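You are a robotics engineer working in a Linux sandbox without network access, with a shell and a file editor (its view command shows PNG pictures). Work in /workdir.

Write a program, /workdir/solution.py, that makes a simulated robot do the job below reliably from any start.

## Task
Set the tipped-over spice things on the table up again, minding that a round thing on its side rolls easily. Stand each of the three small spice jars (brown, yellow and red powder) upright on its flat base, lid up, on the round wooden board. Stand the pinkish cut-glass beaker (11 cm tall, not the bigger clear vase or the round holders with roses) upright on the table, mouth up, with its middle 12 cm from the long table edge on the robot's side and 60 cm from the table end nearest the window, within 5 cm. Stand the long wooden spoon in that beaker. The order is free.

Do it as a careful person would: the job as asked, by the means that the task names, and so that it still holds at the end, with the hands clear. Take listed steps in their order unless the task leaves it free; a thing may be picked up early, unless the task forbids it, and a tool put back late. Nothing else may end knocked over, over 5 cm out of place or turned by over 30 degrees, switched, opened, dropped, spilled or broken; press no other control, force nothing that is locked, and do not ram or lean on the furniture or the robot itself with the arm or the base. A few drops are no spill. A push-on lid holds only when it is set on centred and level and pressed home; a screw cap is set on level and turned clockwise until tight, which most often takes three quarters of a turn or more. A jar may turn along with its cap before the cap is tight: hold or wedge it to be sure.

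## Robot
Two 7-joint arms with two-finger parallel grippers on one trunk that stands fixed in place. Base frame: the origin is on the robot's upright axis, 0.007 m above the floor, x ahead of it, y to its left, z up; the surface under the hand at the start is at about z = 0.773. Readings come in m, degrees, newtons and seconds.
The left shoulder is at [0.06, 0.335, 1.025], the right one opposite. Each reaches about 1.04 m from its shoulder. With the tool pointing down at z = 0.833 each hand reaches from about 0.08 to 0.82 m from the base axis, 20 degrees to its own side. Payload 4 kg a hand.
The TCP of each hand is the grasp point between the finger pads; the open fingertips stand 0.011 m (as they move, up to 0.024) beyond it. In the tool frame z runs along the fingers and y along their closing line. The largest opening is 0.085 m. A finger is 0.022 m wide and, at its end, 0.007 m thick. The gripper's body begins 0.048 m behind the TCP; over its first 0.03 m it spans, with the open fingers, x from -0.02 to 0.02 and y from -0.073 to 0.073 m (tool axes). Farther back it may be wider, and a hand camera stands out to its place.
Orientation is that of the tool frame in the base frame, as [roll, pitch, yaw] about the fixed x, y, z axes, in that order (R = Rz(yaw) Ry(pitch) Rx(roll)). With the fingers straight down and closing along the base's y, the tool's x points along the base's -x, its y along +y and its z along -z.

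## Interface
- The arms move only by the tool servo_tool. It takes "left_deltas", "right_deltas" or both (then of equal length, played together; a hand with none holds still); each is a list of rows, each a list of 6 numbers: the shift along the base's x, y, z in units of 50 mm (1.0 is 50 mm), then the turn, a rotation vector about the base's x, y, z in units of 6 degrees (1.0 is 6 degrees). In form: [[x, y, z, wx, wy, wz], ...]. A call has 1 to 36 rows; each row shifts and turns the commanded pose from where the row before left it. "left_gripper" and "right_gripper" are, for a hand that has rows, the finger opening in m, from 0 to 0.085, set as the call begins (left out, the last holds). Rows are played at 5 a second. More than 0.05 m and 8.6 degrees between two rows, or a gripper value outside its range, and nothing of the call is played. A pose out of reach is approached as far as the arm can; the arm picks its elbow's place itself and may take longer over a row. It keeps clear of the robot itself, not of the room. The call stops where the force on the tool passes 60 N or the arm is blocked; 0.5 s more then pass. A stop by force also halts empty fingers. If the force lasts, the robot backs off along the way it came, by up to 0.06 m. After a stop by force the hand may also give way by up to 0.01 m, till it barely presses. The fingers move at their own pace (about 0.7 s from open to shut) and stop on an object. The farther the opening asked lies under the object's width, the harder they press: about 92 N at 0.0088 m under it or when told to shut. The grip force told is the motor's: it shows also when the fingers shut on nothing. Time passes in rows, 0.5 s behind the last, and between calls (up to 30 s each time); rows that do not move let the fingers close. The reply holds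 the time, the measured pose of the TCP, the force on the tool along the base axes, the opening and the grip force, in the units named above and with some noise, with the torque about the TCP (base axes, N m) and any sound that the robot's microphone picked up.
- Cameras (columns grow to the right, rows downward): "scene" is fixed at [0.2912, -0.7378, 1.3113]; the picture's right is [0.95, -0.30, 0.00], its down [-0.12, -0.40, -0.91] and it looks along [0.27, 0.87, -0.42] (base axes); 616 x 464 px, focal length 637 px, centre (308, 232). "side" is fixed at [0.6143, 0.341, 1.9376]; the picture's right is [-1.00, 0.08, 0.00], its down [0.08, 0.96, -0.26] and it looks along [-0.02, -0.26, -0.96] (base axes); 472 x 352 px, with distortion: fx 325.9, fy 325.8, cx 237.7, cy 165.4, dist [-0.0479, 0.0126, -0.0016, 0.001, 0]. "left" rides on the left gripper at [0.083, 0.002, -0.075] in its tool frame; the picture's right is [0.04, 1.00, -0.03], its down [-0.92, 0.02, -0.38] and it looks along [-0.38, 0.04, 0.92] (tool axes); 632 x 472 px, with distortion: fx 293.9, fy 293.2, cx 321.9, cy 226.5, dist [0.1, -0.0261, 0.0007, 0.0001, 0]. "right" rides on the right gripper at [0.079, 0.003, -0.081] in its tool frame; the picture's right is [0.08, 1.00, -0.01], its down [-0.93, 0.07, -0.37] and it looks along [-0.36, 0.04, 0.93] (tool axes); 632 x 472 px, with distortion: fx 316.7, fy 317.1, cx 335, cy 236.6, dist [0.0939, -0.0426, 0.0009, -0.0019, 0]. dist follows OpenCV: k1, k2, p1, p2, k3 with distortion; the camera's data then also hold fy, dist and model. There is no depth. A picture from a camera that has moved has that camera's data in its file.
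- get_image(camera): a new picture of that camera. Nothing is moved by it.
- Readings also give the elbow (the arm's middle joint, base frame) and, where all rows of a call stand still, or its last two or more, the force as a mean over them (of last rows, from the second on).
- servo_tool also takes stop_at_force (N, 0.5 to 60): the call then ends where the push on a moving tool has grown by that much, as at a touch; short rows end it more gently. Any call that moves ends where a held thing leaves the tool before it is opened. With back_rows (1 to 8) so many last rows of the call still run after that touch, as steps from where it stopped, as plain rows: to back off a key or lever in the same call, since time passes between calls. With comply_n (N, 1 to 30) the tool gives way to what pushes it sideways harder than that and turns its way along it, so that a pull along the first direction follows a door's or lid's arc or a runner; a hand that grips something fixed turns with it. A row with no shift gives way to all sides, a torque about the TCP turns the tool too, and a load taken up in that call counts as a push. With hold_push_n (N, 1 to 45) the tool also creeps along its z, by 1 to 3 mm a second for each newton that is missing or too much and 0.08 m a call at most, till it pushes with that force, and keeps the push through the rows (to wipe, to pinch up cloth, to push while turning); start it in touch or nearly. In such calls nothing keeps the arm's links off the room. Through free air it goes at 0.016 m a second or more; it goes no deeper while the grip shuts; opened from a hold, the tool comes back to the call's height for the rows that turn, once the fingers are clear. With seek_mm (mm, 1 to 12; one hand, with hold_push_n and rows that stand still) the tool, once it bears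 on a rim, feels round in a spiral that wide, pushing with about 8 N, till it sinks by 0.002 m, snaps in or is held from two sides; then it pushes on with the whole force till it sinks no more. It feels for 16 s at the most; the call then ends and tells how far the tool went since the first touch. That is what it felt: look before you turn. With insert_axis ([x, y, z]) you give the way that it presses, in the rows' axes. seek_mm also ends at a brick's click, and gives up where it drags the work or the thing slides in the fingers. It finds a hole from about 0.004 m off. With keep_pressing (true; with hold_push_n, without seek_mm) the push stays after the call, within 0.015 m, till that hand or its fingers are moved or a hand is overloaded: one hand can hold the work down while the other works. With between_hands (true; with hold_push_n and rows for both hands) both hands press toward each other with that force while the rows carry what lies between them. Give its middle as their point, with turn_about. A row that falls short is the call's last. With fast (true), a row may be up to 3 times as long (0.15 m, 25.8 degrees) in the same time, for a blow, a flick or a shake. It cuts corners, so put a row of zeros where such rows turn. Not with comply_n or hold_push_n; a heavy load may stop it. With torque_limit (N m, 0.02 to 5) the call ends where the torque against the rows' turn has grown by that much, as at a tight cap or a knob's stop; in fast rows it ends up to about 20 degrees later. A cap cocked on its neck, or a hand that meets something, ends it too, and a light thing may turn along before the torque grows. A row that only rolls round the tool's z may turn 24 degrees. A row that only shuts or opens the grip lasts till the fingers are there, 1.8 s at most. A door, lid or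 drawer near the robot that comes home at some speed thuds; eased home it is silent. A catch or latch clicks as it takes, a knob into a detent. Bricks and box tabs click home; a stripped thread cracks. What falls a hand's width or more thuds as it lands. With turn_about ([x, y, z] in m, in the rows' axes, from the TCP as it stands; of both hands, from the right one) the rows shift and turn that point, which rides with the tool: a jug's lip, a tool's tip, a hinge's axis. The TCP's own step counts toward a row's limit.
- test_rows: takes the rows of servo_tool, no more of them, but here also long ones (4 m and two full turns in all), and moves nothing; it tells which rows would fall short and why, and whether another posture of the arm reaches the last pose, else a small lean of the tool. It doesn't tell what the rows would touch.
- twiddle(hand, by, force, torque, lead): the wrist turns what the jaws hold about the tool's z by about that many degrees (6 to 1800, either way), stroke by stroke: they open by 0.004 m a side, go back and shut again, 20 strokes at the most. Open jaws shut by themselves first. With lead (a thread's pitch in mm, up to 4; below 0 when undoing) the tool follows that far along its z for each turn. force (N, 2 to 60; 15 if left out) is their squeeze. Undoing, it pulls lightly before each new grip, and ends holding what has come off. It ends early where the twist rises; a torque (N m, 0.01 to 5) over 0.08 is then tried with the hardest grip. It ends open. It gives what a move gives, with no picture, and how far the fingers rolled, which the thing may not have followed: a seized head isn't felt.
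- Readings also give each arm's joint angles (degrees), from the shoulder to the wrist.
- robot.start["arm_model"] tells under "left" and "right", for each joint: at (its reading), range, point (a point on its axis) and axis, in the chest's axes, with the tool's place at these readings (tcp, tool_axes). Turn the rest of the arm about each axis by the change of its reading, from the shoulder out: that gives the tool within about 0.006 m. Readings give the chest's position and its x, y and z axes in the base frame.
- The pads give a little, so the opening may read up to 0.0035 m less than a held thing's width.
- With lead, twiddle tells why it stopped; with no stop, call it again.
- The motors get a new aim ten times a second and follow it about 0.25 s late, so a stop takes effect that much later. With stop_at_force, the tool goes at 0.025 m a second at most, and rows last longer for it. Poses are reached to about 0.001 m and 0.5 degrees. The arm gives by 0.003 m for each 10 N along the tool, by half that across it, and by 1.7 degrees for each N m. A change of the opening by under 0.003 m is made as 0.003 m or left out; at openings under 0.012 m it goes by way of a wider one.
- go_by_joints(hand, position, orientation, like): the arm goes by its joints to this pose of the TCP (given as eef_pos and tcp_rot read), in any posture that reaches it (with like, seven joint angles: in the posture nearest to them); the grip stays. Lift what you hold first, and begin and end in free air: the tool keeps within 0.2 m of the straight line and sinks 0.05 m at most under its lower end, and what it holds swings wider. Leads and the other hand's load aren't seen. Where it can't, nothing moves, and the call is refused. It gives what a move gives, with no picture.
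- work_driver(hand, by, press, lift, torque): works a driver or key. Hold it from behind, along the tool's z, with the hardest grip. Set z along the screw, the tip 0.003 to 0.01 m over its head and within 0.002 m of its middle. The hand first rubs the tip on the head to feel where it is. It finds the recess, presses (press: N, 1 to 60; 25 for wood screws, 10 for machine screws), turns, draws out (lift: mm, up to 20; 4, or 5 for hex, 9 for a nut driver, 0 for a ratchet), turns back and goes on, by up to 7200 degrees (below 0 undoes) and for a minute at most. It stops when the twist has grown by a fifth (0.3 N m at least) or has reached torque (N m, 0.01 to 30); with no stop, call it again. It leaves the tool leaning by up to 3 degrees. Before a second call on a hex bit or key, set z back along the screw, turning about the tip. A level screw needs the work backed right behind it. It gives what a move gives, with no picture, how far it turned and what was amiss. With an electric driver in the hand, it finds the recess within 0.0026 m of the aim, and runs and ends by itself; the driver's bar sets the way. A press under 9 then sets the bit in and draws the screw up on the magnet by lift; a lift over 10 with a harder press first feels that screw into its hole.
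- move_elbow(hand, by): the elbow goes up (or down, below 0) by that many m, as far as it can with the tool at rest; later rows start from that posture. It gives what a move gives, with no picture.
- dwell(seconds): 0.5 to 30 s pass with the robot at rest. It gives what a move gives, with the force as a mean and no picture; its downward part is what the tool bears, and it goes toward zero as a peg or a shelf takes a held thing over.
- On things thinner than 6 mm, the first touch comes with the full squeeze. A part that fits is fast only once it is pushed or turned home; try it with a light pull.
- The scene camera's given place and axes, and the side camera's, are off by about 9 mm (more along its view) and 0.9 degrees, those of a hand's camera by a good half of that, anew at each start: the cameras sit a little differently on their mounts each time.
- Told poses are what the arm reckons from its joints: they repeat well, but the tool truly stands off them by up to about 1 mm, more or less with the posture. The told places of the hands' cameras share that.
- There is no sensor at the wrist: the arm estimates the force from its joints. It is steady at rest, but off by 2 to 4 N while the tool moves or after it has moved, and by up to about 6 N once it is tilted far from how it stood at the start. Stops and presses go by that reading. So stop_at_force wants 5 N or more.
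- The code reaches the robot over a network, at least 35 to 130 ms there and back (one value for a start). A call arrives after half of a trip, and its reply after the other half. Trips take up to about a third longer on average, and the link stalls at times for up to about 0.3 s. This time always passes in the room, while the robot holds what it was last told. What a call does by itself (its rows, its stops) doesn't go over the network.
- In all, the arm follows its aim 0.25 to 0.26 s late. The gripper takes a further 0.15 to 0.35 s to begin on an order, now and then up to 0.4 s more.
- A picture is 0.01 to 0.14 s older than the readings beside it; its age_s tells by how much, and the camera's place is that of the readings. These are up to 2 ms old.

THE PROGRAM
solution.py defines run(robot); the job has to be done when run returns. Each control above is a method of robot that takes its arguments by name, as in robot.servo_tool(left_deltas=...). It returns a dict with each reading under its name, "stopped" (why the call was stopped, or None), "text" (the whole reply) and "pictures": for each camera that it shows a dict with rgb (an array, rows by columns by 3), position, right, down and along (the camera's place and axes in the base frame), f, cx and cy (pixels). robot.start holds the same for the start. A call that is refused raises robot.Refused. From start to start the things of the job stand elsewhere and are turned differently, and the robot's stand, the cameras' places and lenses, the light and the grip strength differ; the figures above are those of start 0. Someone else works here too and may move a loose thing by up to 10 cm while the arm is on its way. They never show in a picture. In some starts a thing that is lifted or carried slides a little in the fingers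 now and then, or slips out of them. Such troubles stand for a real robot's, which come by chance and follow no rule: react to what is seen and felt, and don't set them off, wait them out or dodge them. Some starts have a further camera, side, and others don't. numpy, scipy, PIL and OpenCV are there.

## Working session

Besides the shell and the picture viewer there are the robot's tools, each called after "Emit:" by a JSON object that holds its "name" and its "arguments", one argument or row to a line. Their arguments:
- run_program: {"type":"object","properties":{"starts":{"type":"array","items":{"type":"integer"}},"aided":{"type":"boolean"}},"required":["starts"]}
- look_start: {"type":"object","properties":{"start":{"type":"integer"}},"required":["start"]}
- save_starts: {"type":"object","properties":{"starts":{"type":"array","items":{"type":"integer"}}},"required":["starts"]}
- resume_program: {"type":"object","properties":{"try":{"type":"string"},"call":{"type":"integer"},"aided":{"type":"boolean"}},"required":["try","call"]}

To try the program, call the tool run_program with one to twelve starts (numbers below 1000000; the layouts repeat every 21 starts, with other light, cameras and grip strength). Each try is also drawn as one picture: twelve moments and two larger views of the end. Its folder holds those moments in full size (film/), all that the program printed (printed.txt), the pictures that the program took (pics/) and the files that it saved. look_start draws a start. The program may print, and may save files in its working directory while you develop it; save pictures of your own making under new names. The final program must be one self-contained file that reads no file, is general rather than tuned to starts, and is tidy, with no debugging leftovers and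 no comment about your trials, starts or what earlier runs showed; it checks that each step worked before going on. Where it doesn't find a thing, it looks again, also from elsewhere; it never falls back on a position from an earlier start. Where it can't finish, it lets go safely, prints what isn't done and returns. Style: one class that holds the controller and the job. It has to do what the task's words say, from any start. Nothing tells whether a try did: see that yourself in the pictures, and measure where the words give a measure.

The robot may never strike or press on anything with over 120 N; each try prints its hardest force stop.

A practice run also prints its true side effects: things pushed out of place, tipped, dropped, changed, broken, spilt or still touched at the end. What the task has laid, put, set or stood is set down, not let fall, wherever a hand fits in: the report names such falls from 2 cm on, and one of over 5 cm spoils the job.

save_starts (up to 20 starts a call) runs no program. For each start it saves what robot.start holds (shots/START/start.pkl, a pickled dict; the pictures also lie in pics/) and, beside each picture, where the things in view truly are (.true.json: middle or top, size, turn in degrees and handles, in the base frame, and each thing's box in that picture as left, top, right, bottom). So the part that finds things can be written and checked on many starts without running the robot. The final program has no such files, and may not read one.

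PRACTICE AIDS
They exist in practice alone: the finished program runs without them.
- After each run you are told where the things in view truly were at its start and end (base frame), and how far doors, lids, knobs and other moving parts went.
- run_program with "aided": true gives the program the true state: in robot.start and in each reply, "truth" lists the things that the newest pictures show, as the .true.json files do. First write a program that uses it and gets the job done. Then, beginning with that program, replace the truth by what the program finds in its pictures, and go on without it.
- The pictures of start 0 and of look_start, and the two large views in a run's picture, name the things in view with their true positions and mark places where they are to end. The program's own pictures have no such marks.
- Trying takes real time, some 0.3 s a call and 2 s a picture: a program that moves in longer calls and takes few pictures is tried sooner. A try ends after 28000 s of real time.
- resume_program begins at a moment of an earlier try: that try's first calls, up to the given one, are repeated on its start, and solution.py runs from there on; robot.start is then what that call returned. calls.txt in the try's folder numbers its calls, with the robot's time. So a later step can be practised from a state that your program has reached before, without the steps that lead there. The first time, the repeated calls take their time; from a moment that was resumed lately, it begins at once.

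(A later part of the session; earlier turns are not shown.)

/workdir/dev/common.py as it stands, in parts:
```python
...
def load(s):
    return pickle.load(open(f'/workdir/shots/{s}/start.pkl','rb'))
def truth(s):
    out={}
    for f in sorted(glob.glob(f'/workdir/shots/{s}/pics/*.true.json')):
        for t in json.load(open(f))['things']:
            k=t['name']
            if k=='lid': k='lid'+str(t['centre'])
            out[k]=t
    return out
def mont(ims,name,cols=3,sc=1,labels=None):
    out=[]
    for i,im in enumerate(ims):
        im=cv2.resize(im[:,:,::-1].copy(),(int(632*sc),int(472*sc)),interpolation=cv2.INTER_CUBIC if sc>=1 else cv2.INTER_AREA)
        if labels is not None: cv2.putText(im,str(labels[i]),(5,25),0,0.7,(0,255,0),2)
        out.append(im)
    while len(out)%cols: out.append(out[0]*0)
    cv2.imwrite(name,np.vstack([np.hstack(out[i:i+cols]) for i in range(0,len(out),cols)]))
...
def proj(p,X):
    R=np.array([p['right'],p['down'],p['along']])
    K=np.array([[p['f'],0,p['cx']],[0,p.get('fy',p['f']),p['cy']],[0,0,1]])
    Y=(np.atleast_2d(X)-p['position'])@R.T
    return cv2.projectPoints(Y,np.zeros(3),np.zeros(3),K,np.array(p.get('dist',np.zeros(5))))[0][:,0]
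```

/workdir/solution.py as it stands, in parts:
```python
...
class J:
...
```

```bash
cd /workdir; python3 - <<'E'
import sys; sys.path.insert(0,'dev')
from common import *
L=pickle.load(open('runs/004_start13/log.pkl','rb'))
mont([l['pic']['rgb'] for l in L[2:14]],'dev/m.png',labels=[l['hand']+str(i+2) for i,l in enumerate(L[2:14])])
T={}
for l in L:
    for t in l['truth']: T[t['name']+str(t.get('centre'))]=t
for t in T.values():
    if t['name']!='lid': print(t['name'],t.get('centre'),t['size'],t.get('foot_top_z'))
E
```

```text
cumin jar [0.613, -0.093, 0.797] [0.043, 0.043, 0.1] [0.768, 0.826]
round wooden board [0.862, -0.034, 0.788] [0.333, 0.321, 0.022] [0.777, 0.799]
turmeric jar [0.642, -0.184, 0.797] [0.043, 0.043, 0.1] [0.767, 0.827]
paprika jar [0.699, 0.055, 0.827] [0.043, 0.043, 0.1] [0.777, 0.877]
cut glass beaker [0.667, -0.305, 0.831] [0.08, 0.078, 0.11] [0.775, 0.886]
table front strip None [1.2, 0.24] None
wooden spoon [0.498, 0.033, 0.783] [0.3, 0.048, 0.016] [0.775, 0.791]
tumbler [0.484, -0.436, 0.821] [0.076, 0.074, 0.091] [0.775, 0.866]
masala tin [0.607, 0.154, 0.832] [0.074, 0.074, 0.113] [0.775, 0.888]
steel snack bowl [0.698, 0.42, 0.796] [0.095, 0.095, 0.04] [0.775, 0.816]
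saucer of chana dal [0.754, 0.274, 0.787] [0.142, 0.142, 0.022] [0.775, 0.798]Traceback (most recent call last):
  File "<stdin>", line 9, in <module>
KeyError: 'size'
```

View /workdir/dev/m.png

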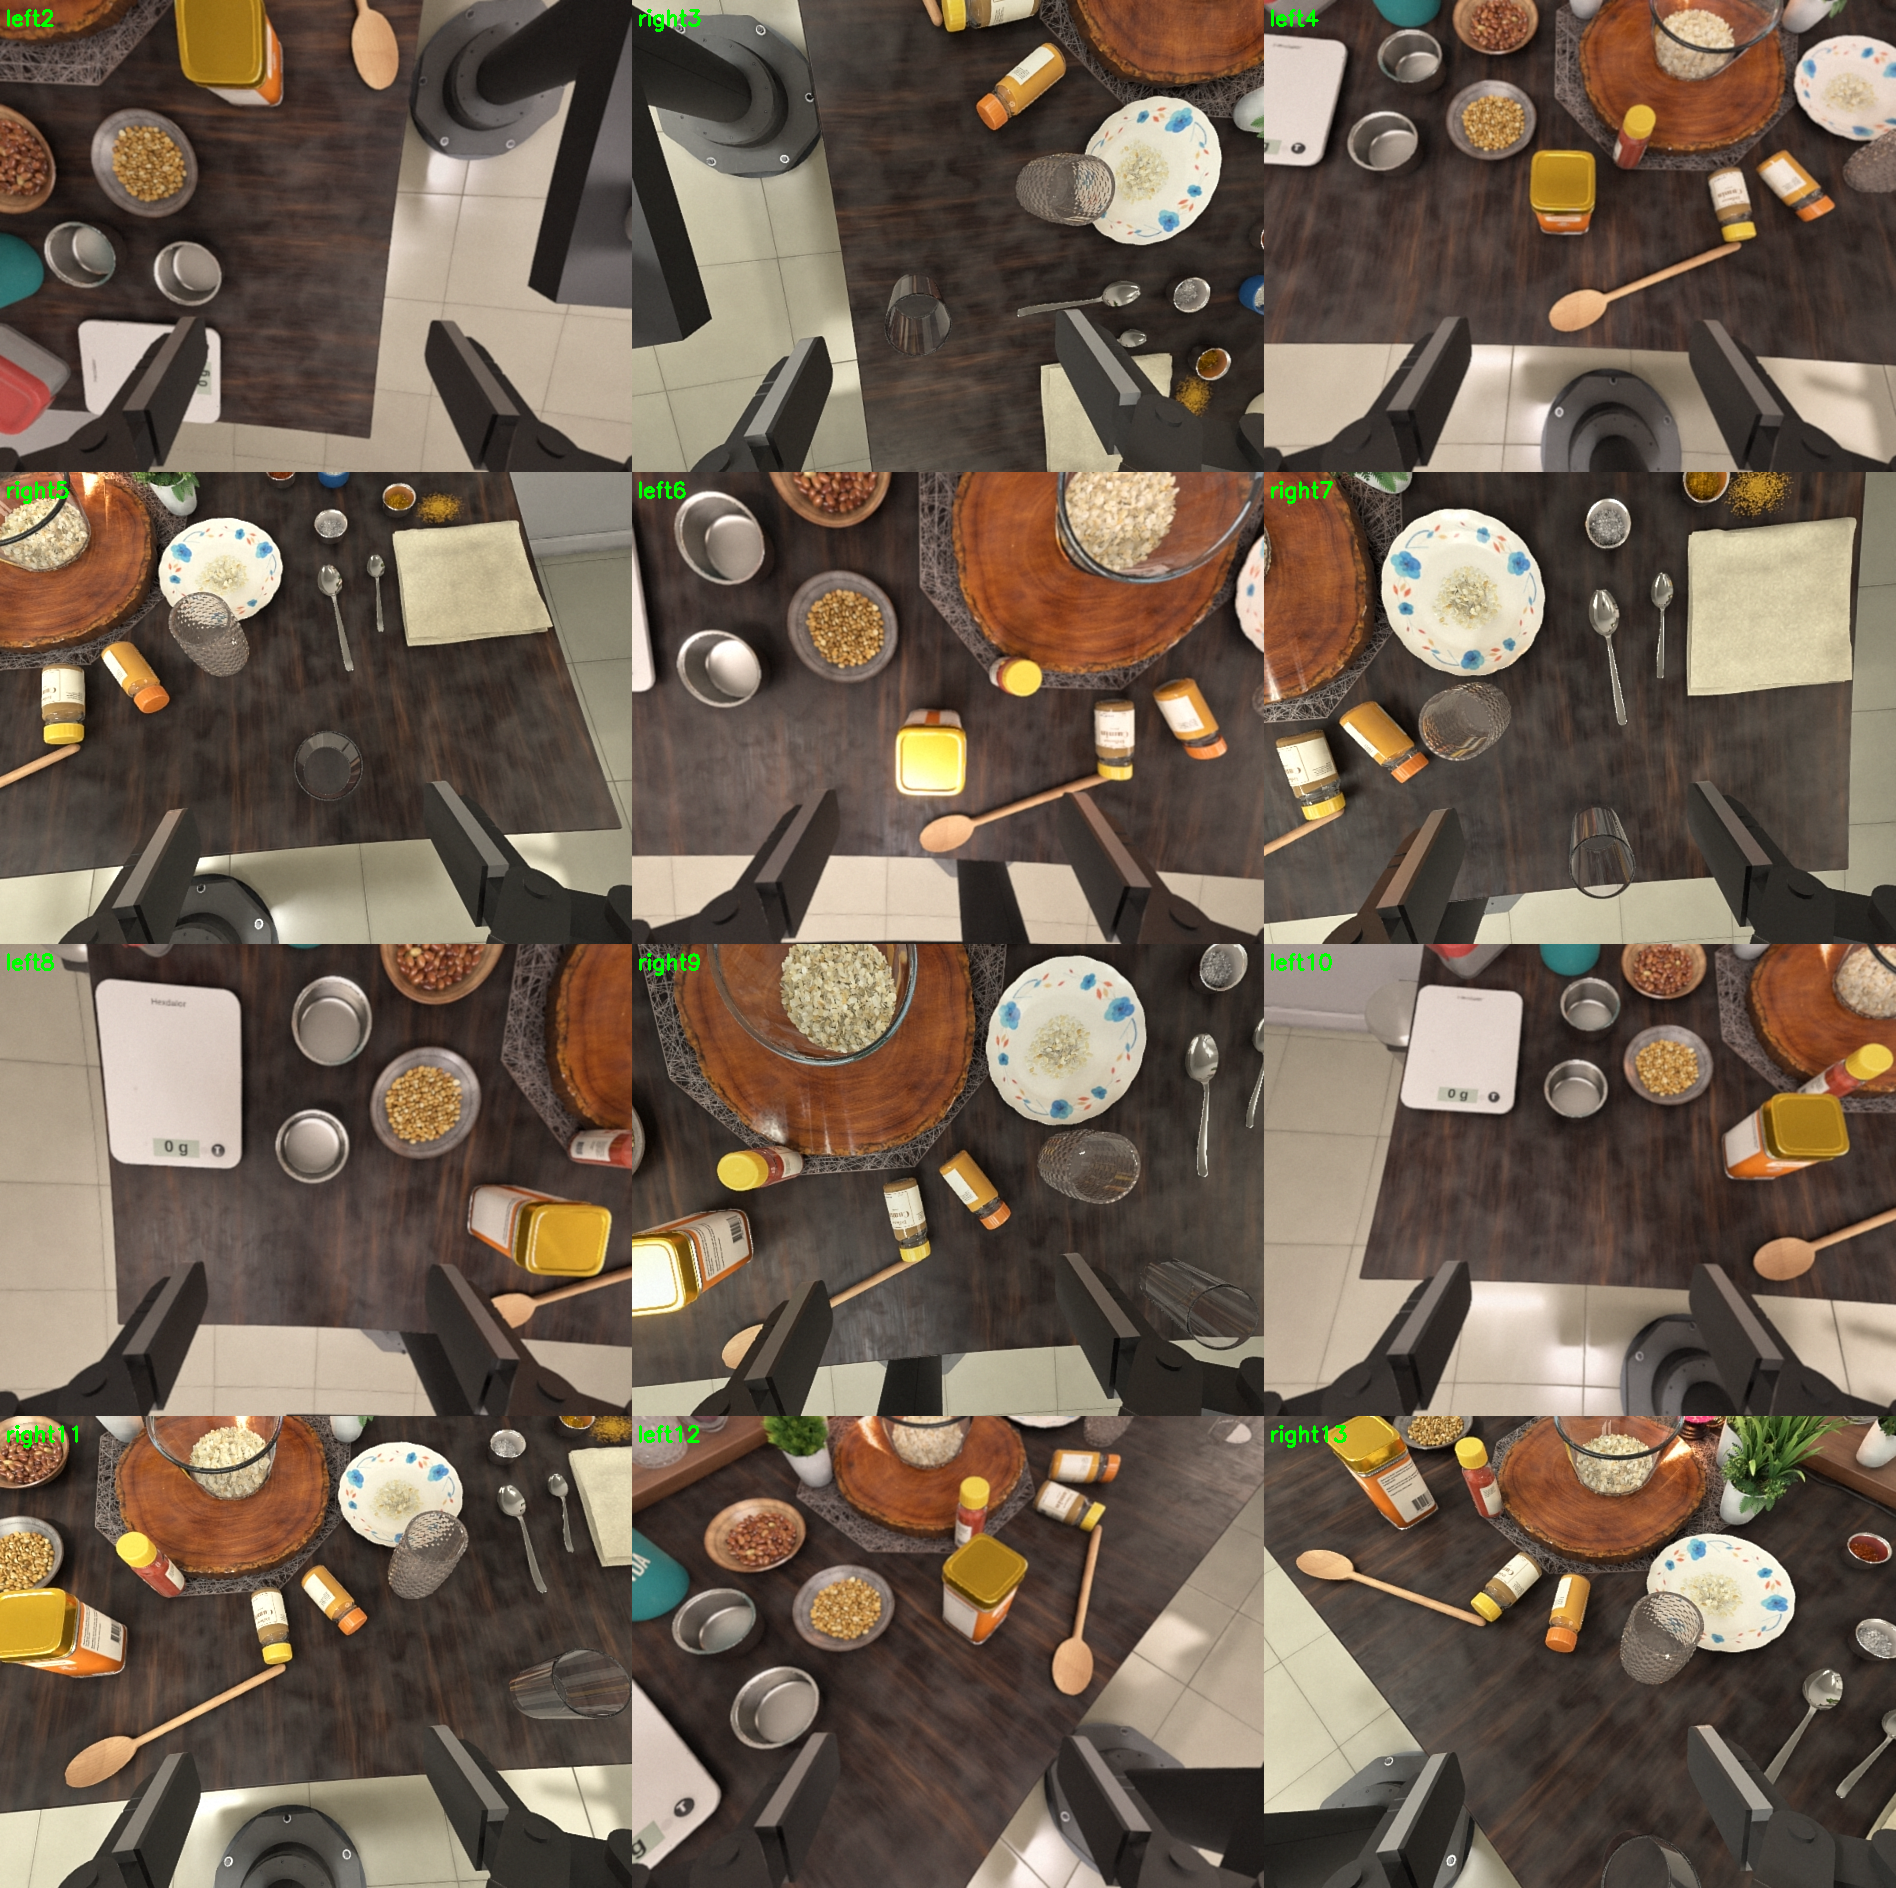

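```bash
cd /workdir; cat > dev/ba.py <<'E'
import sys,time; sys.path.insert(0,'dev'); sys.path.insert(0,'.')
from common import *
from scipy.spatial.transform import Rotation as Rot
from scipy.optimize import least_squares
import itertools
for s in (0,4,13,19):
    L=pickle.load(open(f'runs/004_start{s}/log.pkl','rb'))
    t0=time.time()
    sift=cv2.SIFT_create(1500,contrastThreshold=0.015); V=[]
    for l in L[:14]:
        p=l['pic']; g=cv2.cvtColor(p['rgb'],cv2.COLOR_RGB2GRAY); g=(255*(g/255.)**0.6).astype(np.uint8)
        k,d=sift.detectAndCompute(g,None)
        K=np.array([[p['f'],0,p['cx']],[0,p['fy'],p['cy']],[0,0,1]])
        uv=cv2.undistortPoints(np.array([q.pt for q in k])[:,None],K,p['dist'])[:,0]
        d=np.sqrt(d/d.sum(1,keepdims=True))
        V.append(dict(h=int(l['hand']=='right'),r=np.c_[uv,np.ones(len(uv))],d=d,R=Rot.from_matrix(np.array([p['right'],p['down'],p['along']]).T).as_matrix(),c=p['position']))
    M=[]
    for i,j in itertools.combinations(range(len(V)),2):
        a,b=V[i],V[j]; S=a['d']@b['d'].T
        m=S.argmax(1); ii=np.arange(len(m)); best=S[ii,m]; mut=S.argmax(0)[m]==ii; S[ii,m]=0
        ok=mut&(1-best<0.6*(1-S.max(1)))
        M+=[(i,j,*a['r'][x],*b['r'][m[x]]) for x in ii[ok]]
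    M=np.array(M); I=M[:,0].astype(int); Jx=M[:,1].astype(int)
    H=np.array([v['h'] for v in V]); R0=np.array([v['R'] for v in V]); C0=np.array([v['c'] for v in V])
    def tri(x,sel):
        x=x.reshape(2,7)
        R=R0@Rot.from_rotvec(x[:,3:6]*0.01).as_matrix()[H]; C=C0+np.einsum('nij,nj->ni',R0,x[H,:3]*0.005)
        F=np.ones((len(V),3)); F[:,:2]+=x[H,6:7]*FS
        a=np.einsum('nij,nj->ni',R[I[sel]],M[sel,2:5]*F[I[sel]]); b=np.einsum('nij,nj->ni',R[Jx[sel]],M[sel,5:]*F[Jx[sel]])
        d=C[Jx[sel]]-C[I[sel]]; n=np.cross(a,b); nn=(n*n).sum(1)
        ta=(np.cross(d,b)*n).sum(1)/nn; tb=(np.cross(d,a)*n).sum(1)/nn
        return (d*n).sum(1)/np.sqrt(nn)/np.hypot(ta,tb)*300, C[I[sel]]+a*ta[:,None], np.minimum(ta,tb)
    for FS in (0,0.01):
        x=np.zeros(14)
        for th in (8,1.5):
            e,X,t=tri(x,slice(None)); sel=(abs(e)<th)&(t>0.2)&(t<2)
            r=least_squares(lambda x:np.r_[tri(x,sel)[0],x*0.3],x,loss='soft_l1',f_scale=0.3); x=r.x
        e,X,t=tri(x,sel)
        z=X[(X[:,0]<0.62)&(X[:,2]>0.6)&(abs(e)<0.6),2]
        zz=np.arange(0.7,0.9,0.0005); dens=np.exp(-((z[:,None]-zz)/0.0015)**2).sum(0)
        T=truth(s)
        print(s,sel.sum(),'med',np.median(abs(e)).round(3),'x',(x.reshape(2,7)*[5,5,5,.57,.57,.57,1]).round(2).tolist(),'z',zz[dens.argmax()].round(4),dens.max().round(),T['table front strip']['top'][2],round(time.time()-t0,1))
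    print('  sd',(np.sqrt(np.diag(np.linalg.inv(r.jac.T@r.jac)))*0.3).reshape(2,7)[0].round(3)*[5,5,5,.57,.57,.57,1])
    print('  per view',[np.median(abs(e[(I[sel]==k)|(Jx[sel]==k)])).round(2).item() for k in range(14)])
    for k in (12,13):
        a,b=[cv2.cvtColor(L[q]['pic']['rgb'],cv2.COLOR_RGB2GRAY).astype(np.float32)[:300] for q in (k,k+2)]
        print('  settle',np.round(cv2.phaseCorrelate(a,b)[0],2),(L[k]['pic']['position']-L[k+2]['pic']['position']).round(4),(L[k]['pic']['along']-L[k+2]['pic']['along']).round(4))
E
python3 dev/ba.py
```

```text
0 3581 med 0.282 x [[2.13, -2.0, 5.3, 0.09, -0.06, 0.39, -0.0], [7.38, 1.86, -7.38, 0.31, -0.16, 0.38, 0.0]] z 0.7735 127.0 0.773 1.9
0 3589 med 0.274 x [[1.98, -2.03, 2.4, 0.09, -0.04, 0.39, -0.81], [7.45, 1.52, -11.0, 0.28, -0.17, 0.36, -0.94]] z 0.773 132.0 0.773 2.1
  sd [0.13    0.115   0.395   0.01254 0.01311 0.00798 0.091  ]
  per view [0.33, 0.32, 0.29, 0.28, 0.26, 0.26, 0.24, 0.27, 0.26, 0.3, 0.22, 0.26, 0.25, 0.31]
  settle [ 1.09 -0.56] [ 0.0002 -0.0003 -0.0001] [-0.0005 -0.0012  0.0003]
  settle [-0.9  -0.74] [ 0.0003 -0.0002 -0.0001] [0.0002 0.0017 0.0005]
4 3702 med 0.264 x [[1.69, 3.49, 6.29, -0.07, 0.31, -0.01, 0.0], [4.71, -2.8, 3.56, 0.37, 0.45, -0.16, 0.0]] z 0.771 82.0 0.771 1.8
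4 3701 med 0.253 x [[1.68, 3.44, 7.29, -0.08, 0.31, -0.01, 0.21], [5.02, -2.87, 1.22, 0.36, 0.41, -0.16, -0.6]] z 0.7715 81.0 0.771 2.0
  sd [0.11    0.115   0.34    0.01311 0.0114  0.00684 0.085  ]
  per view [0.29, 0.28, 0.25, 0.22, 0.37, 0.21, 0.21, 0.22, 0.2, 0.3, 0.22, 0.29, 0.29, 0.2]
  settle [ 0.34 -0.49] [ 0.0001 -0.0002  0.    ] [ 0.0001 -0.0004  0.0002]
  settle [-0.38 -0.08] [ 0.     -0.0003 -0.0002] [-0.0002  0.0009  0.0002]
13 3749 med 0.249 x [[0.69, -2.03, -3.53, 0.17, 0.61, 0.19, -0.0], [-0.06, 4.04, -7.31, 0.21, 0.62, 0.28, 0.0]] z 0.775 171.0 0.776 1.5
13 3751 med 0.243 x [[0.51, -2.24, -6.33, 0.15, 0.63, 0.19, -0.73], [0.03, 3.82, -8.53, 0.19, 0.61, 0.28, -0.36]] z 0.7745 177.0 0.776 1.7
  sd [0.125   0.13    0.34    0.01368 0.0114  0.00741 0.078  ]
  per view [0.29, 0.24, 0.26, 0.19, 0.23, 0.25, 0.25, 0.18, 0.23, 0.22, 0.26, 0.29, 0.3, 0.21]
  settle [-0.03 -0.24] [0.0002 0.     0.    ] [ 0.0001 -0.0002  0.0001]
  settle [-0.01 -0.1 ] [ 0.0001 -0.0002  0.    ] [0.0001 0.0006 0.0002]
19 3212 med 0.31 x [[-2.5, -1.61, 12.79, 0.09, 0.02, 0.11, -0.0], [1.52, 2.83, 4.02, -0.33, -0.51, -0.19, 0.0]] z 0.771 167.0 0.77 1.8
19 3213 med 0.294 x [[-2.75, -1.74, 8.85, 0.08, 0.06, 0.11, -1.04], [1.69, 2.61, 3.07, -0.35, -0.52, -0.19, -0.36]] z 0.771 171.0 0.77 2.0
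  sd [0.125   0.135   0.355   0.01539 0.01197 0.00741 0.086  ]
  per view [0.32, 0.3, 0.26, 0.35, 0.29, 0.32, 0.31, 0.22, 0.22, 0.29, 0.27, 0.34, 0.26, 0.47]
  settle [0.02 0.02] [0.     0.0001 0.    ] [-0.0001 -0.0002  0.0001]
  settle [0.07 0.02] [0. 0. 0.] [ 0.0001 -0.0002  0.    ]
```

```bash
cd /workdir; python3 - <<'E'
import sys; sys.path.insert(0,'dev')
from common import *
rows=[]
for s in (0,4,19):
    L=pickle.load(open(f'runs/004_start{s}/log.pkl','rb')); c=truth(s)['cut glass beaker']['centre']
    row=[]
    for k in (1,5,7,9,11,13):
        p=L[k]['pic']; u=proj(p,c)[0]
        row.append(cv2.resize(cv2.getRectSubPix(p['rgb'],(150,150),tuple(u)),(300,300),interpolation=cv2.INTER_CUBIC))
    rows.append(np.hstack(row))
row=[]
for s in (2,3,6,7,16,14):
    p=load(s)['pictures']['scene']; u=proj(p,truth(s)['cut glass beaker']['centre'])[0]
    row.append(cv2.resize(cv2.getRectSubPix(p['rgb'],(150,150),tuple(u)),(300,300),interpolation=cv2.INTER_CUBIC))
rows.append(np.hstack(row))
cv2.imwrite('dev/m.png',np.vstack(rows)[:,:,::-1])
E
```

```text
(no output)
```

View /workdir/dev/m.png

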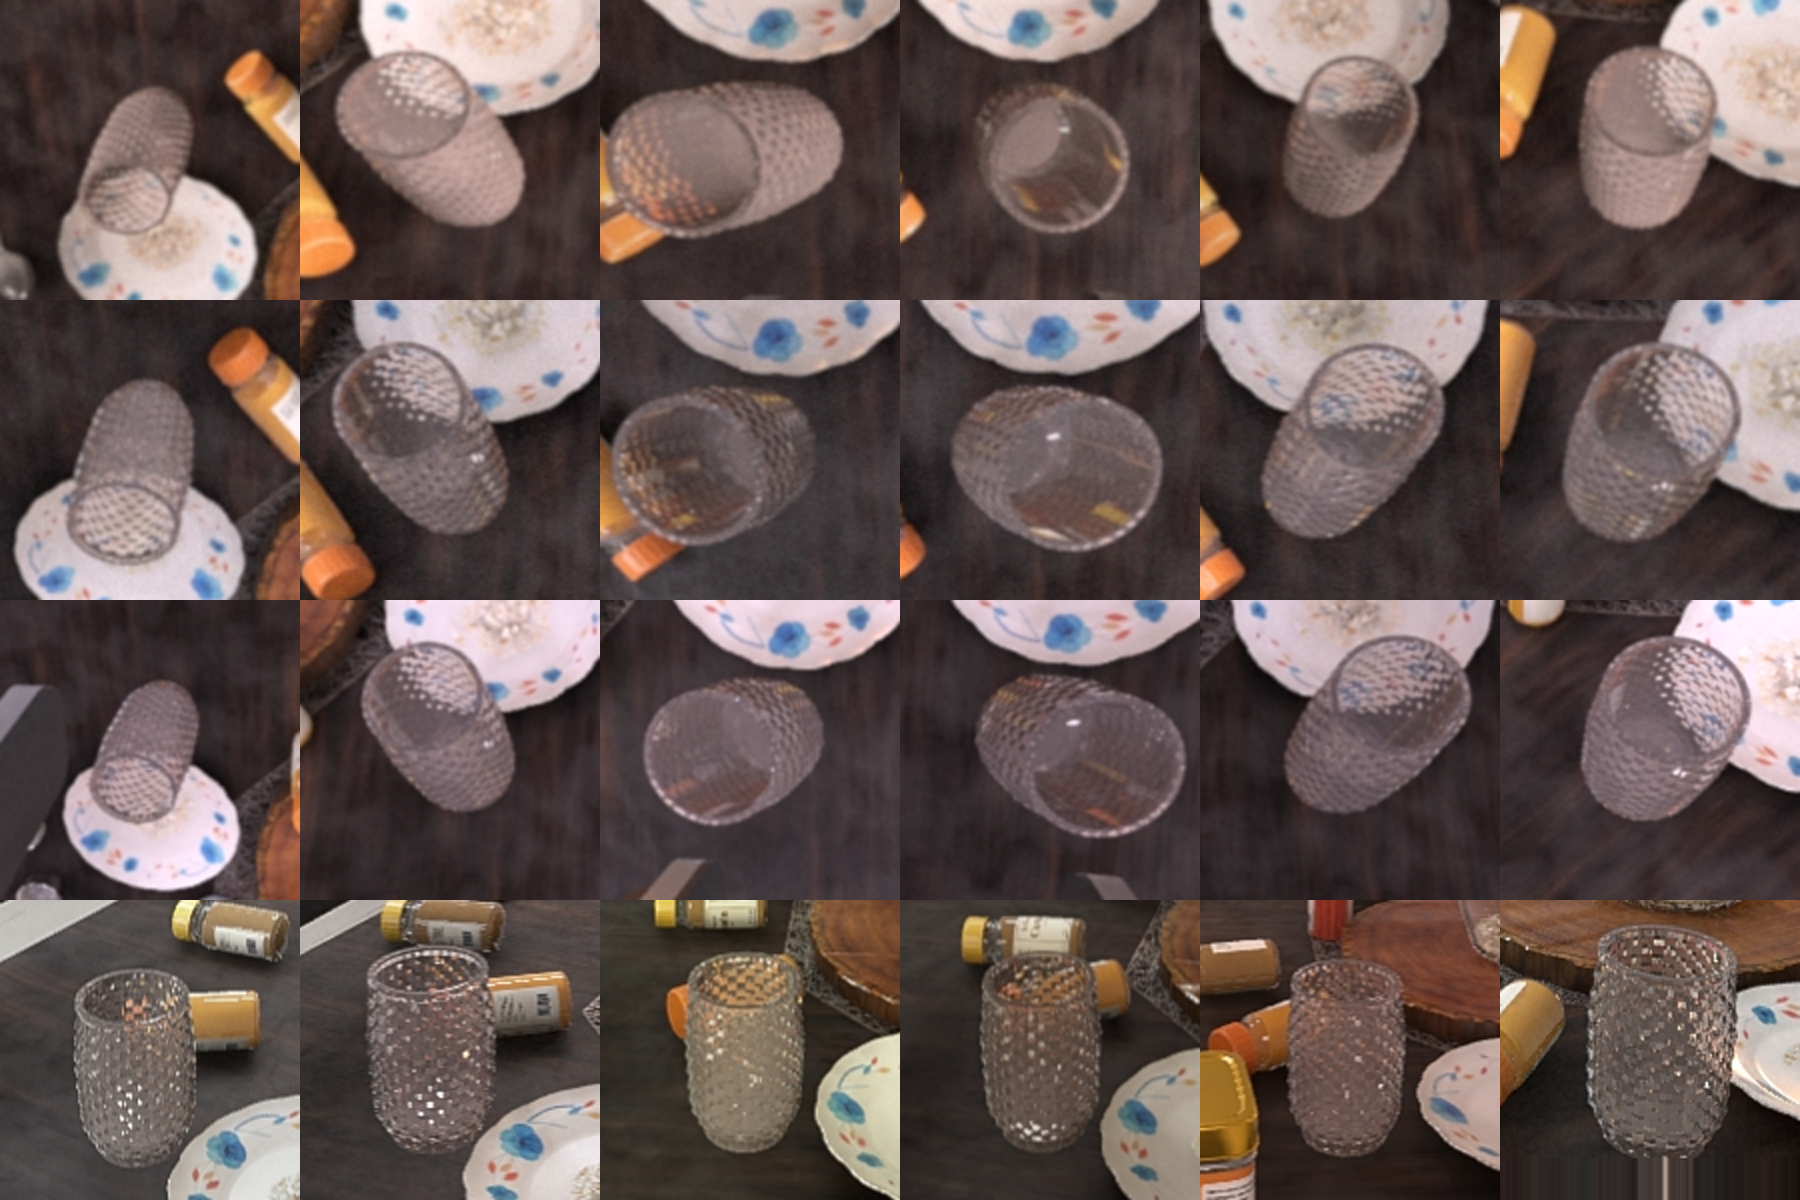

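```bash
cd /workdir; cat > dev/per0.py <<'E'
import sys,time; sys.path.insert(0,'/workdir/dev')
from common import *
from scipy.spatial.transform import Rotation as Rot
from scipy.optimize import least_squares
from scipy import ndimage
from types import SimpleNamespace as Record
import itertools
CELL=0.002; ORIGIN=np.array([0.26,-0.96]); SHAPE=(420,860)
class P:
    def __init__(s): s.mount={h:np.zeros(6) for h in('left','right')}
    def view(s,hand,p,tcp,Rt,opening=0.085):
        K=np.array([[p['f'],0,p['cx']],[0,p.get('fy',p['f']),p['cy']],[0,0,1]])
        rgb=p['rgb']; size=rgb.shape[1::-1]
        maps=cv2.initUndistortRectifyMap(K,np.array(p['dist']),None,K,size,cv2.CV_32FC1)
        v=Record(hand=hand,K=K,told=(np.array(p['position']),Rot.from_matrix(np.array([p['right'],p['down'],p['along']]).T).as_matrix()))
        v.rgb=cv2.remap(rgb,*maps,cv2.INTER_CUBIC,borderMode=cv2.BORDER_REPLICATE).astype(np.float32)/255
        ok=cv2.remap(np.ones(rgb.shape[:2],np.uint8),*maps,cv2.INTER_NEAREST)
        s.seat(v)
        for sg in(1,-1):
            for box in (((-.014,.014),(opening/2-.004,opening/2+.017),(-.03,.02)),((-.022,.022),(.01,.078),(-.055,-.02))):
                pts=np.array(list(itertools.product(*box)))*[1,sg,1]@Rt.T+tcp
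                cv2.fillConvexPoly(ok,cv2.convexHull(s.project(v,pts).astype(np.int32)),0)
        v.ok=cv2.erode(ok,np.ones((5,5)),borderValue=0).astype(np.float32)
        return v
    def seat(s,v):
        m=s.mount[v.hand]; v.C=v.told[0]+v.told[1]@m[:3]; v.R=v.told[1]@Rot.from_rotvec(m[3:]).as_matrix()
    def project(s,v,X):
        Y=(X-v.C)@(v.R@v.K.T); return (Y[...,:2]/np.maximum(Y[...,2:],0.005)).astype(np.float32)
    def plan(s,v,img,z,origin=ORIGIN,shape=SHAPE):
        H=v.K@v.R.T@np.array([[0,CELL,0],[CELL,0,0],np.r_[origin,z]-v.C]).T
        return cv2.warpPerspective(img,H,shape[::-1],flags=cv2.INTER_LINEAR|cv2.WARP_INVERSE_MAP)
    def calibrate(s,V):
        sift=cv2.SIFT_create(1500,contrastThreshold=0.015,enable_precise_upscale=True); F=[]
        for v in V:
            k,d=sift.detectAndCompute((255*v.rgb.mean(2).clip(0,1)**0.6).astype(np.uint8),v.ok.astype(np.uint8))
            F.append((np.array([(*q.pt,1) for q in k])@np.linalg.inv(v.K).T,np.sqrt(d/d.sum(1,keepdims=True))))
        M=[]
        for i,j in itertools.combinations(range(len(V)),2):
            S=F[i][1]@F[j][1].T
            m=S.argmax(1); ii=np.arange(len(m)); best=S[ii,m]; mut=S.argmax(0)[m]==ii; S[ii,m]=0
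            M+=[(i,j,*F[i][0][x],*F[j][0][m[x]]) for x in ii[mut&(1-best<0.6*(1-S.max(1)))]]
        M=np.array(M); I=M[:,0].astype(int); J=M[:,1].astype(int)
        H=np.array([int(v.hand=='right') for v in V]); R0=np.array([v.told[1] for v in V]); C0=np.array([v.told[0] for v in V])
        sc=np.array([.005]*3+[.01]*3)
        def tri(x,sel):
            x=x.reshape(2,6)*sc
            R=R0@Rot.from_rotvec(x[:,3:]).as_matrix()[H]; C=C0+np.einsum('nij,nj->ni',R0,x[H,:3])
            a=np.einsum('nij,nj->ni',R[I[sel]],M[sel,2:5]); b=np.einsum('nij,nj->ni',R[J[sel]],M[sel,5:])
            d=C[J[sel]]-C[I[sel]]; n=np.cross(a,b); nn=(n*n).sum(1)
            ta=(np.cross(d,b)*n).sum(1)/nn; tb=(np.cross(d,a)*n).sum(1)/nn
            return (d*n).sum(1)/np.sqrt(nn)/np.hypot(ta,tb)*300, C[I[sel]]+a*ta[:,None], np.minimum(ta,tb)
        x=np.zeros(12)
        for th in (10,1.5):
            e,X,t=tri(x,slice(None)); sel=(abs(e)<th)&(t>0.2)&(t<2)
            x=least_squares(lambda x:np.r_[tri(x,sel)[0],x*0.3],x,loss='soft_l1',f_scale=0.3).x
        e,X,t=tri(x,sel)
        z=X[(X[:,0]<0.62)&(X[:,2]>0.6)&(abs(e)<0.6),2]
        zz=np.arange(0.68,0.88,0.0005); s.z=zz[np.exp(-((z[:,None]-zz)/0.0015)**2).sum(0).argmax()]
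        s.mount=dict(zip(('left','right'),x.reshape(2,6)*sc))
        for v in V: s.seat(v)
        return np.median(abs(e))
def axes(p):
    return Rot.from_rotvec([p[4],-p[3],0],degrees=True).as_matrix()@Rot.from_euler('z',p[5],degrees=True).as_matrix()@np.diag([1.,-1,-1])
def get(run):
    L=pickle.load(open(f'/workdir/runs/{run}/log.pkl','rb')); p=P()
    mk=lambda:[p.view(l['hand'],l['pic'],l['pose'][:3],axes(l['pose'])) for l in L[:14]]
    p.calibrate(mk()); return p,mk(),L
if __name__=='__main__':
    out=[]
    for st in (0,13):
        p,V,L=get(f'004_start{st}'); V=V[4:]
        t0=time.time()
        st=np.array([np.where(p.plan(v,v.ok,p.z)[...,None]>0.99,p.plan(v,v.rgb,p.z),np.nan) for v in V])
        med=np.nan_to_num(np.nanmedian(st,0))
        for v in V:
            g=np.log(v.rgb.mean(2)+0.08); b=cv2.GaussianBlur(g,(0,0),0.9)-cv2.GaussianBlur(g,(0,0),2.5)
            v.d=np.dstack([b/np.sqrt(cv2.GaussianBlur(b*b,(0,0),3)+0.012**2)*v.ok,v.ok])
        t0=time.time()
        hs=np.arange(0,0.2,0.003); vol=[]
        for h in hs:
            S=np.zeros(SHAPE+(2,),np.float32); Q=np.zeros(SHAPE,np.float32)
            for v in V:
                w=p.plan(v,v.d,p.z+h); S+=w; Q+=w[...,0]**2
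            n=S[...,1]
            vol.append(cv2.GaussianBlur(S[...,0]**2-Q,(0,0),2)/(cv2.GaussianBlur(np.maximum(n-1,0)*(Q+0.1*n),(0,0),2)+2))
        vol=np.array(vol); print(time.time()-t0)
        b=vol.max(0); Hm=hs[vol.argmax(0)]
        c=cv2.applyColorMap((Hm/0.2*235+20).astype(np.uint8),cv2.COLORMAP_TURBO); c[b<0.3]=0
        out.append(np.vstack([(med[...,::-1]**0.7*255).astype(np.uint8),c,cv2.applyColorMap((vol[25:42].max(0).clip(0,1)*400).clip(0,255).astype(np.uint8),cv2.COLORMAP_INFERNO)]))
    cv2.imwrite('/workdir/dev/m.png',np.hstack(out))
E
python3 dev/per0.py 2>&1 | grep -v -i warn
```

```text
  med=np.nan_to_num(np.nanmedian(st,0))
2.558030128479004
2.4260690212249756
```

View /workdir/dev/m.png

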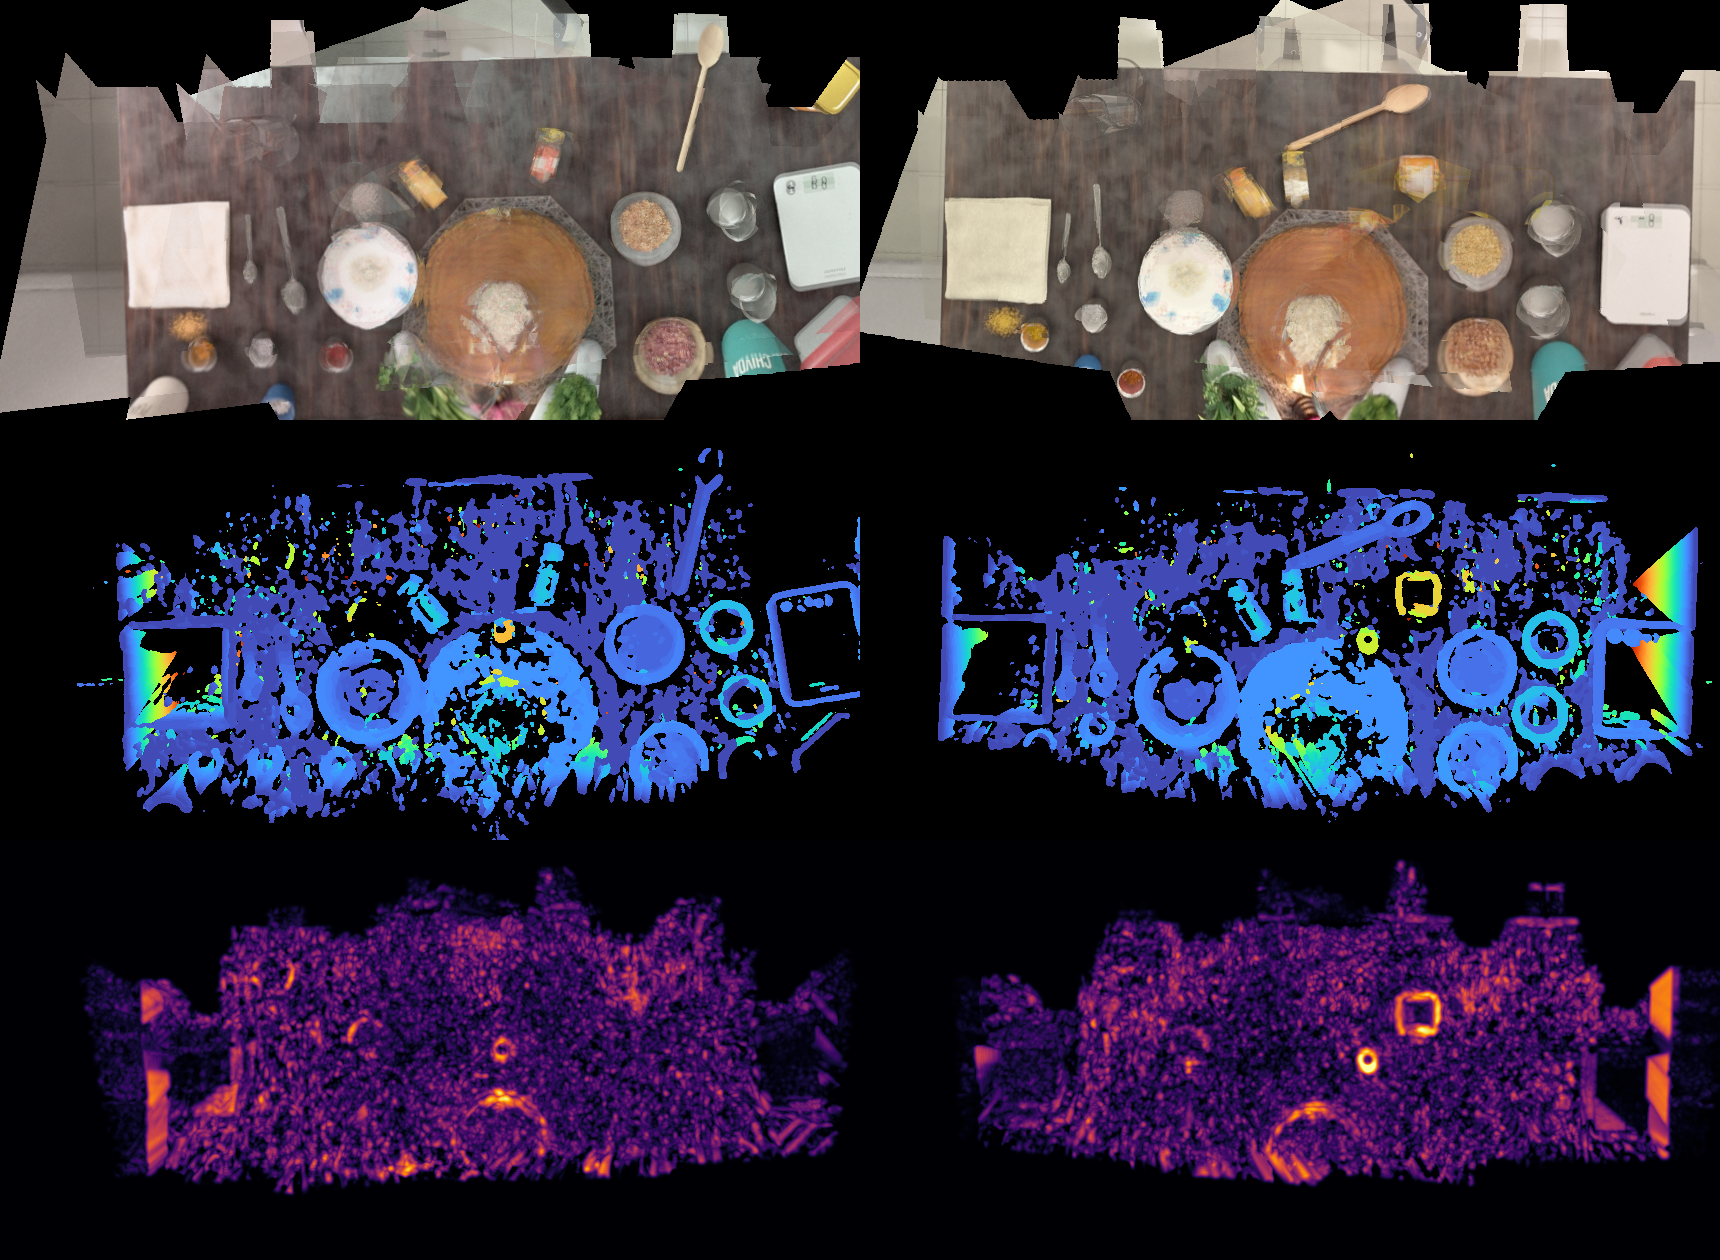

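```bash
cd /workdir; cat > dev/prof.py <<'E'
from per0 import *
def field(v):
    g=cv2.GaussianBlur(np.log(v.rgb.clip(0,1)+0.15),(0,0),0.7)
    gx=cv2.Scharr(g,-1,1,0)/32; gy=cv2.Scharr(g,-1,0,1)/32
    tr=(gx*gx+gy*gy).mean(2); ab=np.dstack([(gx*gx-gy*gy).mean(2),2*(gx*gy).mean(2)])
    m=np.sqrt(tr)+1e-6
    return ab/(m*(0.5*m+0.5*cv2.GaussianBlur(m,(0,0),2.5)+0.02))[...,None]*v.ok[...,None]
def prof(p,V,o,a,ss,rs):
    acc=0;n=0;ring=0
    S,Rr=np.meshgrid(ss,rs,indexing='ij')
    for v in V:
        u=p.project(v,o+a*0.05)
        if not(30<u[0]<600 and 30<u[1]<330): continue
        w=o-v.C; wp=w-a*(w@a); d=np.linalg.norm(wp); u1=wp/d; u2=np.cross(a,u1)
        if d<0.13: continue
        c=-Rr/d; e=c[...,None]*u1+np.sqrt(1-c*c)[...,None]*u2
        X=o+S[...,None]*a+Rr[...,None]*e; m=e@v.R; ph=2*np.arctan2(m[...,1],m[...,0])
        f=cv2.remap(v.f,p.project(v,X),None,cv2.INTER_LINEAR)
        acc=acc+f[...,0]*np.cos(ph)+f[...,1]*np.sin(ph); n+=1
        e1=np.cross(a,[.3,.5,.2]); e1/=np.linalg.norm(e1); e2=np.cross(a,e1)
        for t in np.arange(24)/24*2*np.pi:
            X=o+S[...,None]*a+Rr[...,None]*(e1*np.cos(t)+e2*np.sin(t)); m=np.cross(X-v.C,-e1*np.sin(t)+e2*np.cos(t))@v.R; ph=2*np.arctan2(m[...,1],m[...,0])
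            f=cv2.remap(v.f,p.project(v,X),None,cv2.INTER_LINEAR); ring=ring+(f[...,0]*np.cos(ph)+f[...,1]*np.sin(ph))/24
    return acc/n,ring/n
def show(A):
    im=cv2.applyColorMap((A[::-1].clip(0,1)*255).astype(np.uint8),cv2.COLORMAP_INFERNO)
    im[::30,::3]=(255,255,255); im[::3,::30]=(255,255,255); return im
rows=[];sp=[]
for st in (0,4,13):
    p,V,L=get(f'004_start{st}'); T={}
    for l in L:
        for t in l['truth']: T[t['name']+(str(t['centre']) if t['name']=='lid' else '')]=t
    for v in V: v.f=field(v)
    ss=np.linspace(-0.01,0.12,391); rs=np.linspace(-0.05,0.05,301); row=[]
    c=T['cut glass beaker']['centre']; row+=map(show,prof(p,V,np.r_[c[:2],p.z],np.array([0,0,1.]),ss,rs))
    for n in ('paprika jar','turmeric jar'):
        c=np.array(T[n]['centre']); l=min((np.array(t['centre']) for k,t in T.items() if k[:3]=='lid'),key=lambda x:np.linalg.norm(x-c)); a=(l-c)/np.linalg.norm(l-c)
        row+=map(show,prof(p,V,c-a*0.05,a,ss,rs))
    rows.append(np.hstack(row))
    c=np.array(T['wooden spoon']['centre']); y=np.radians(T['wooden spoon']['yaw']); a=np.array([np.cos(y),np.sin(y),0]); b=np.array([-a[1],a[0],0])
    B,A=np.meshgrid(np.linspace(-.03,.03,169),np.linspace(-.16,.16,897),indexing='ij'); v=V[10 if st==0 else 4]
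    im=(cv2.remap(v.rgb,p.project(v,c+A[...,None]*a+B[...,None]*b),None,cv2.INTER_LINEAR)[...,::-1].clip(0,1)*255).astype(np.uint8); im[::28,::3]=255; im[::3,::28]=255
    sp.append(np.pad(im,((0,0),(0,6),(0,0))))
rows.append(np.hstack(sp[:2]))
cv2.imwrite('/workdir/dev/m.png',np.vstack(rows))
E
cd dev; python3 prof.py
```

```text
(no output)
```

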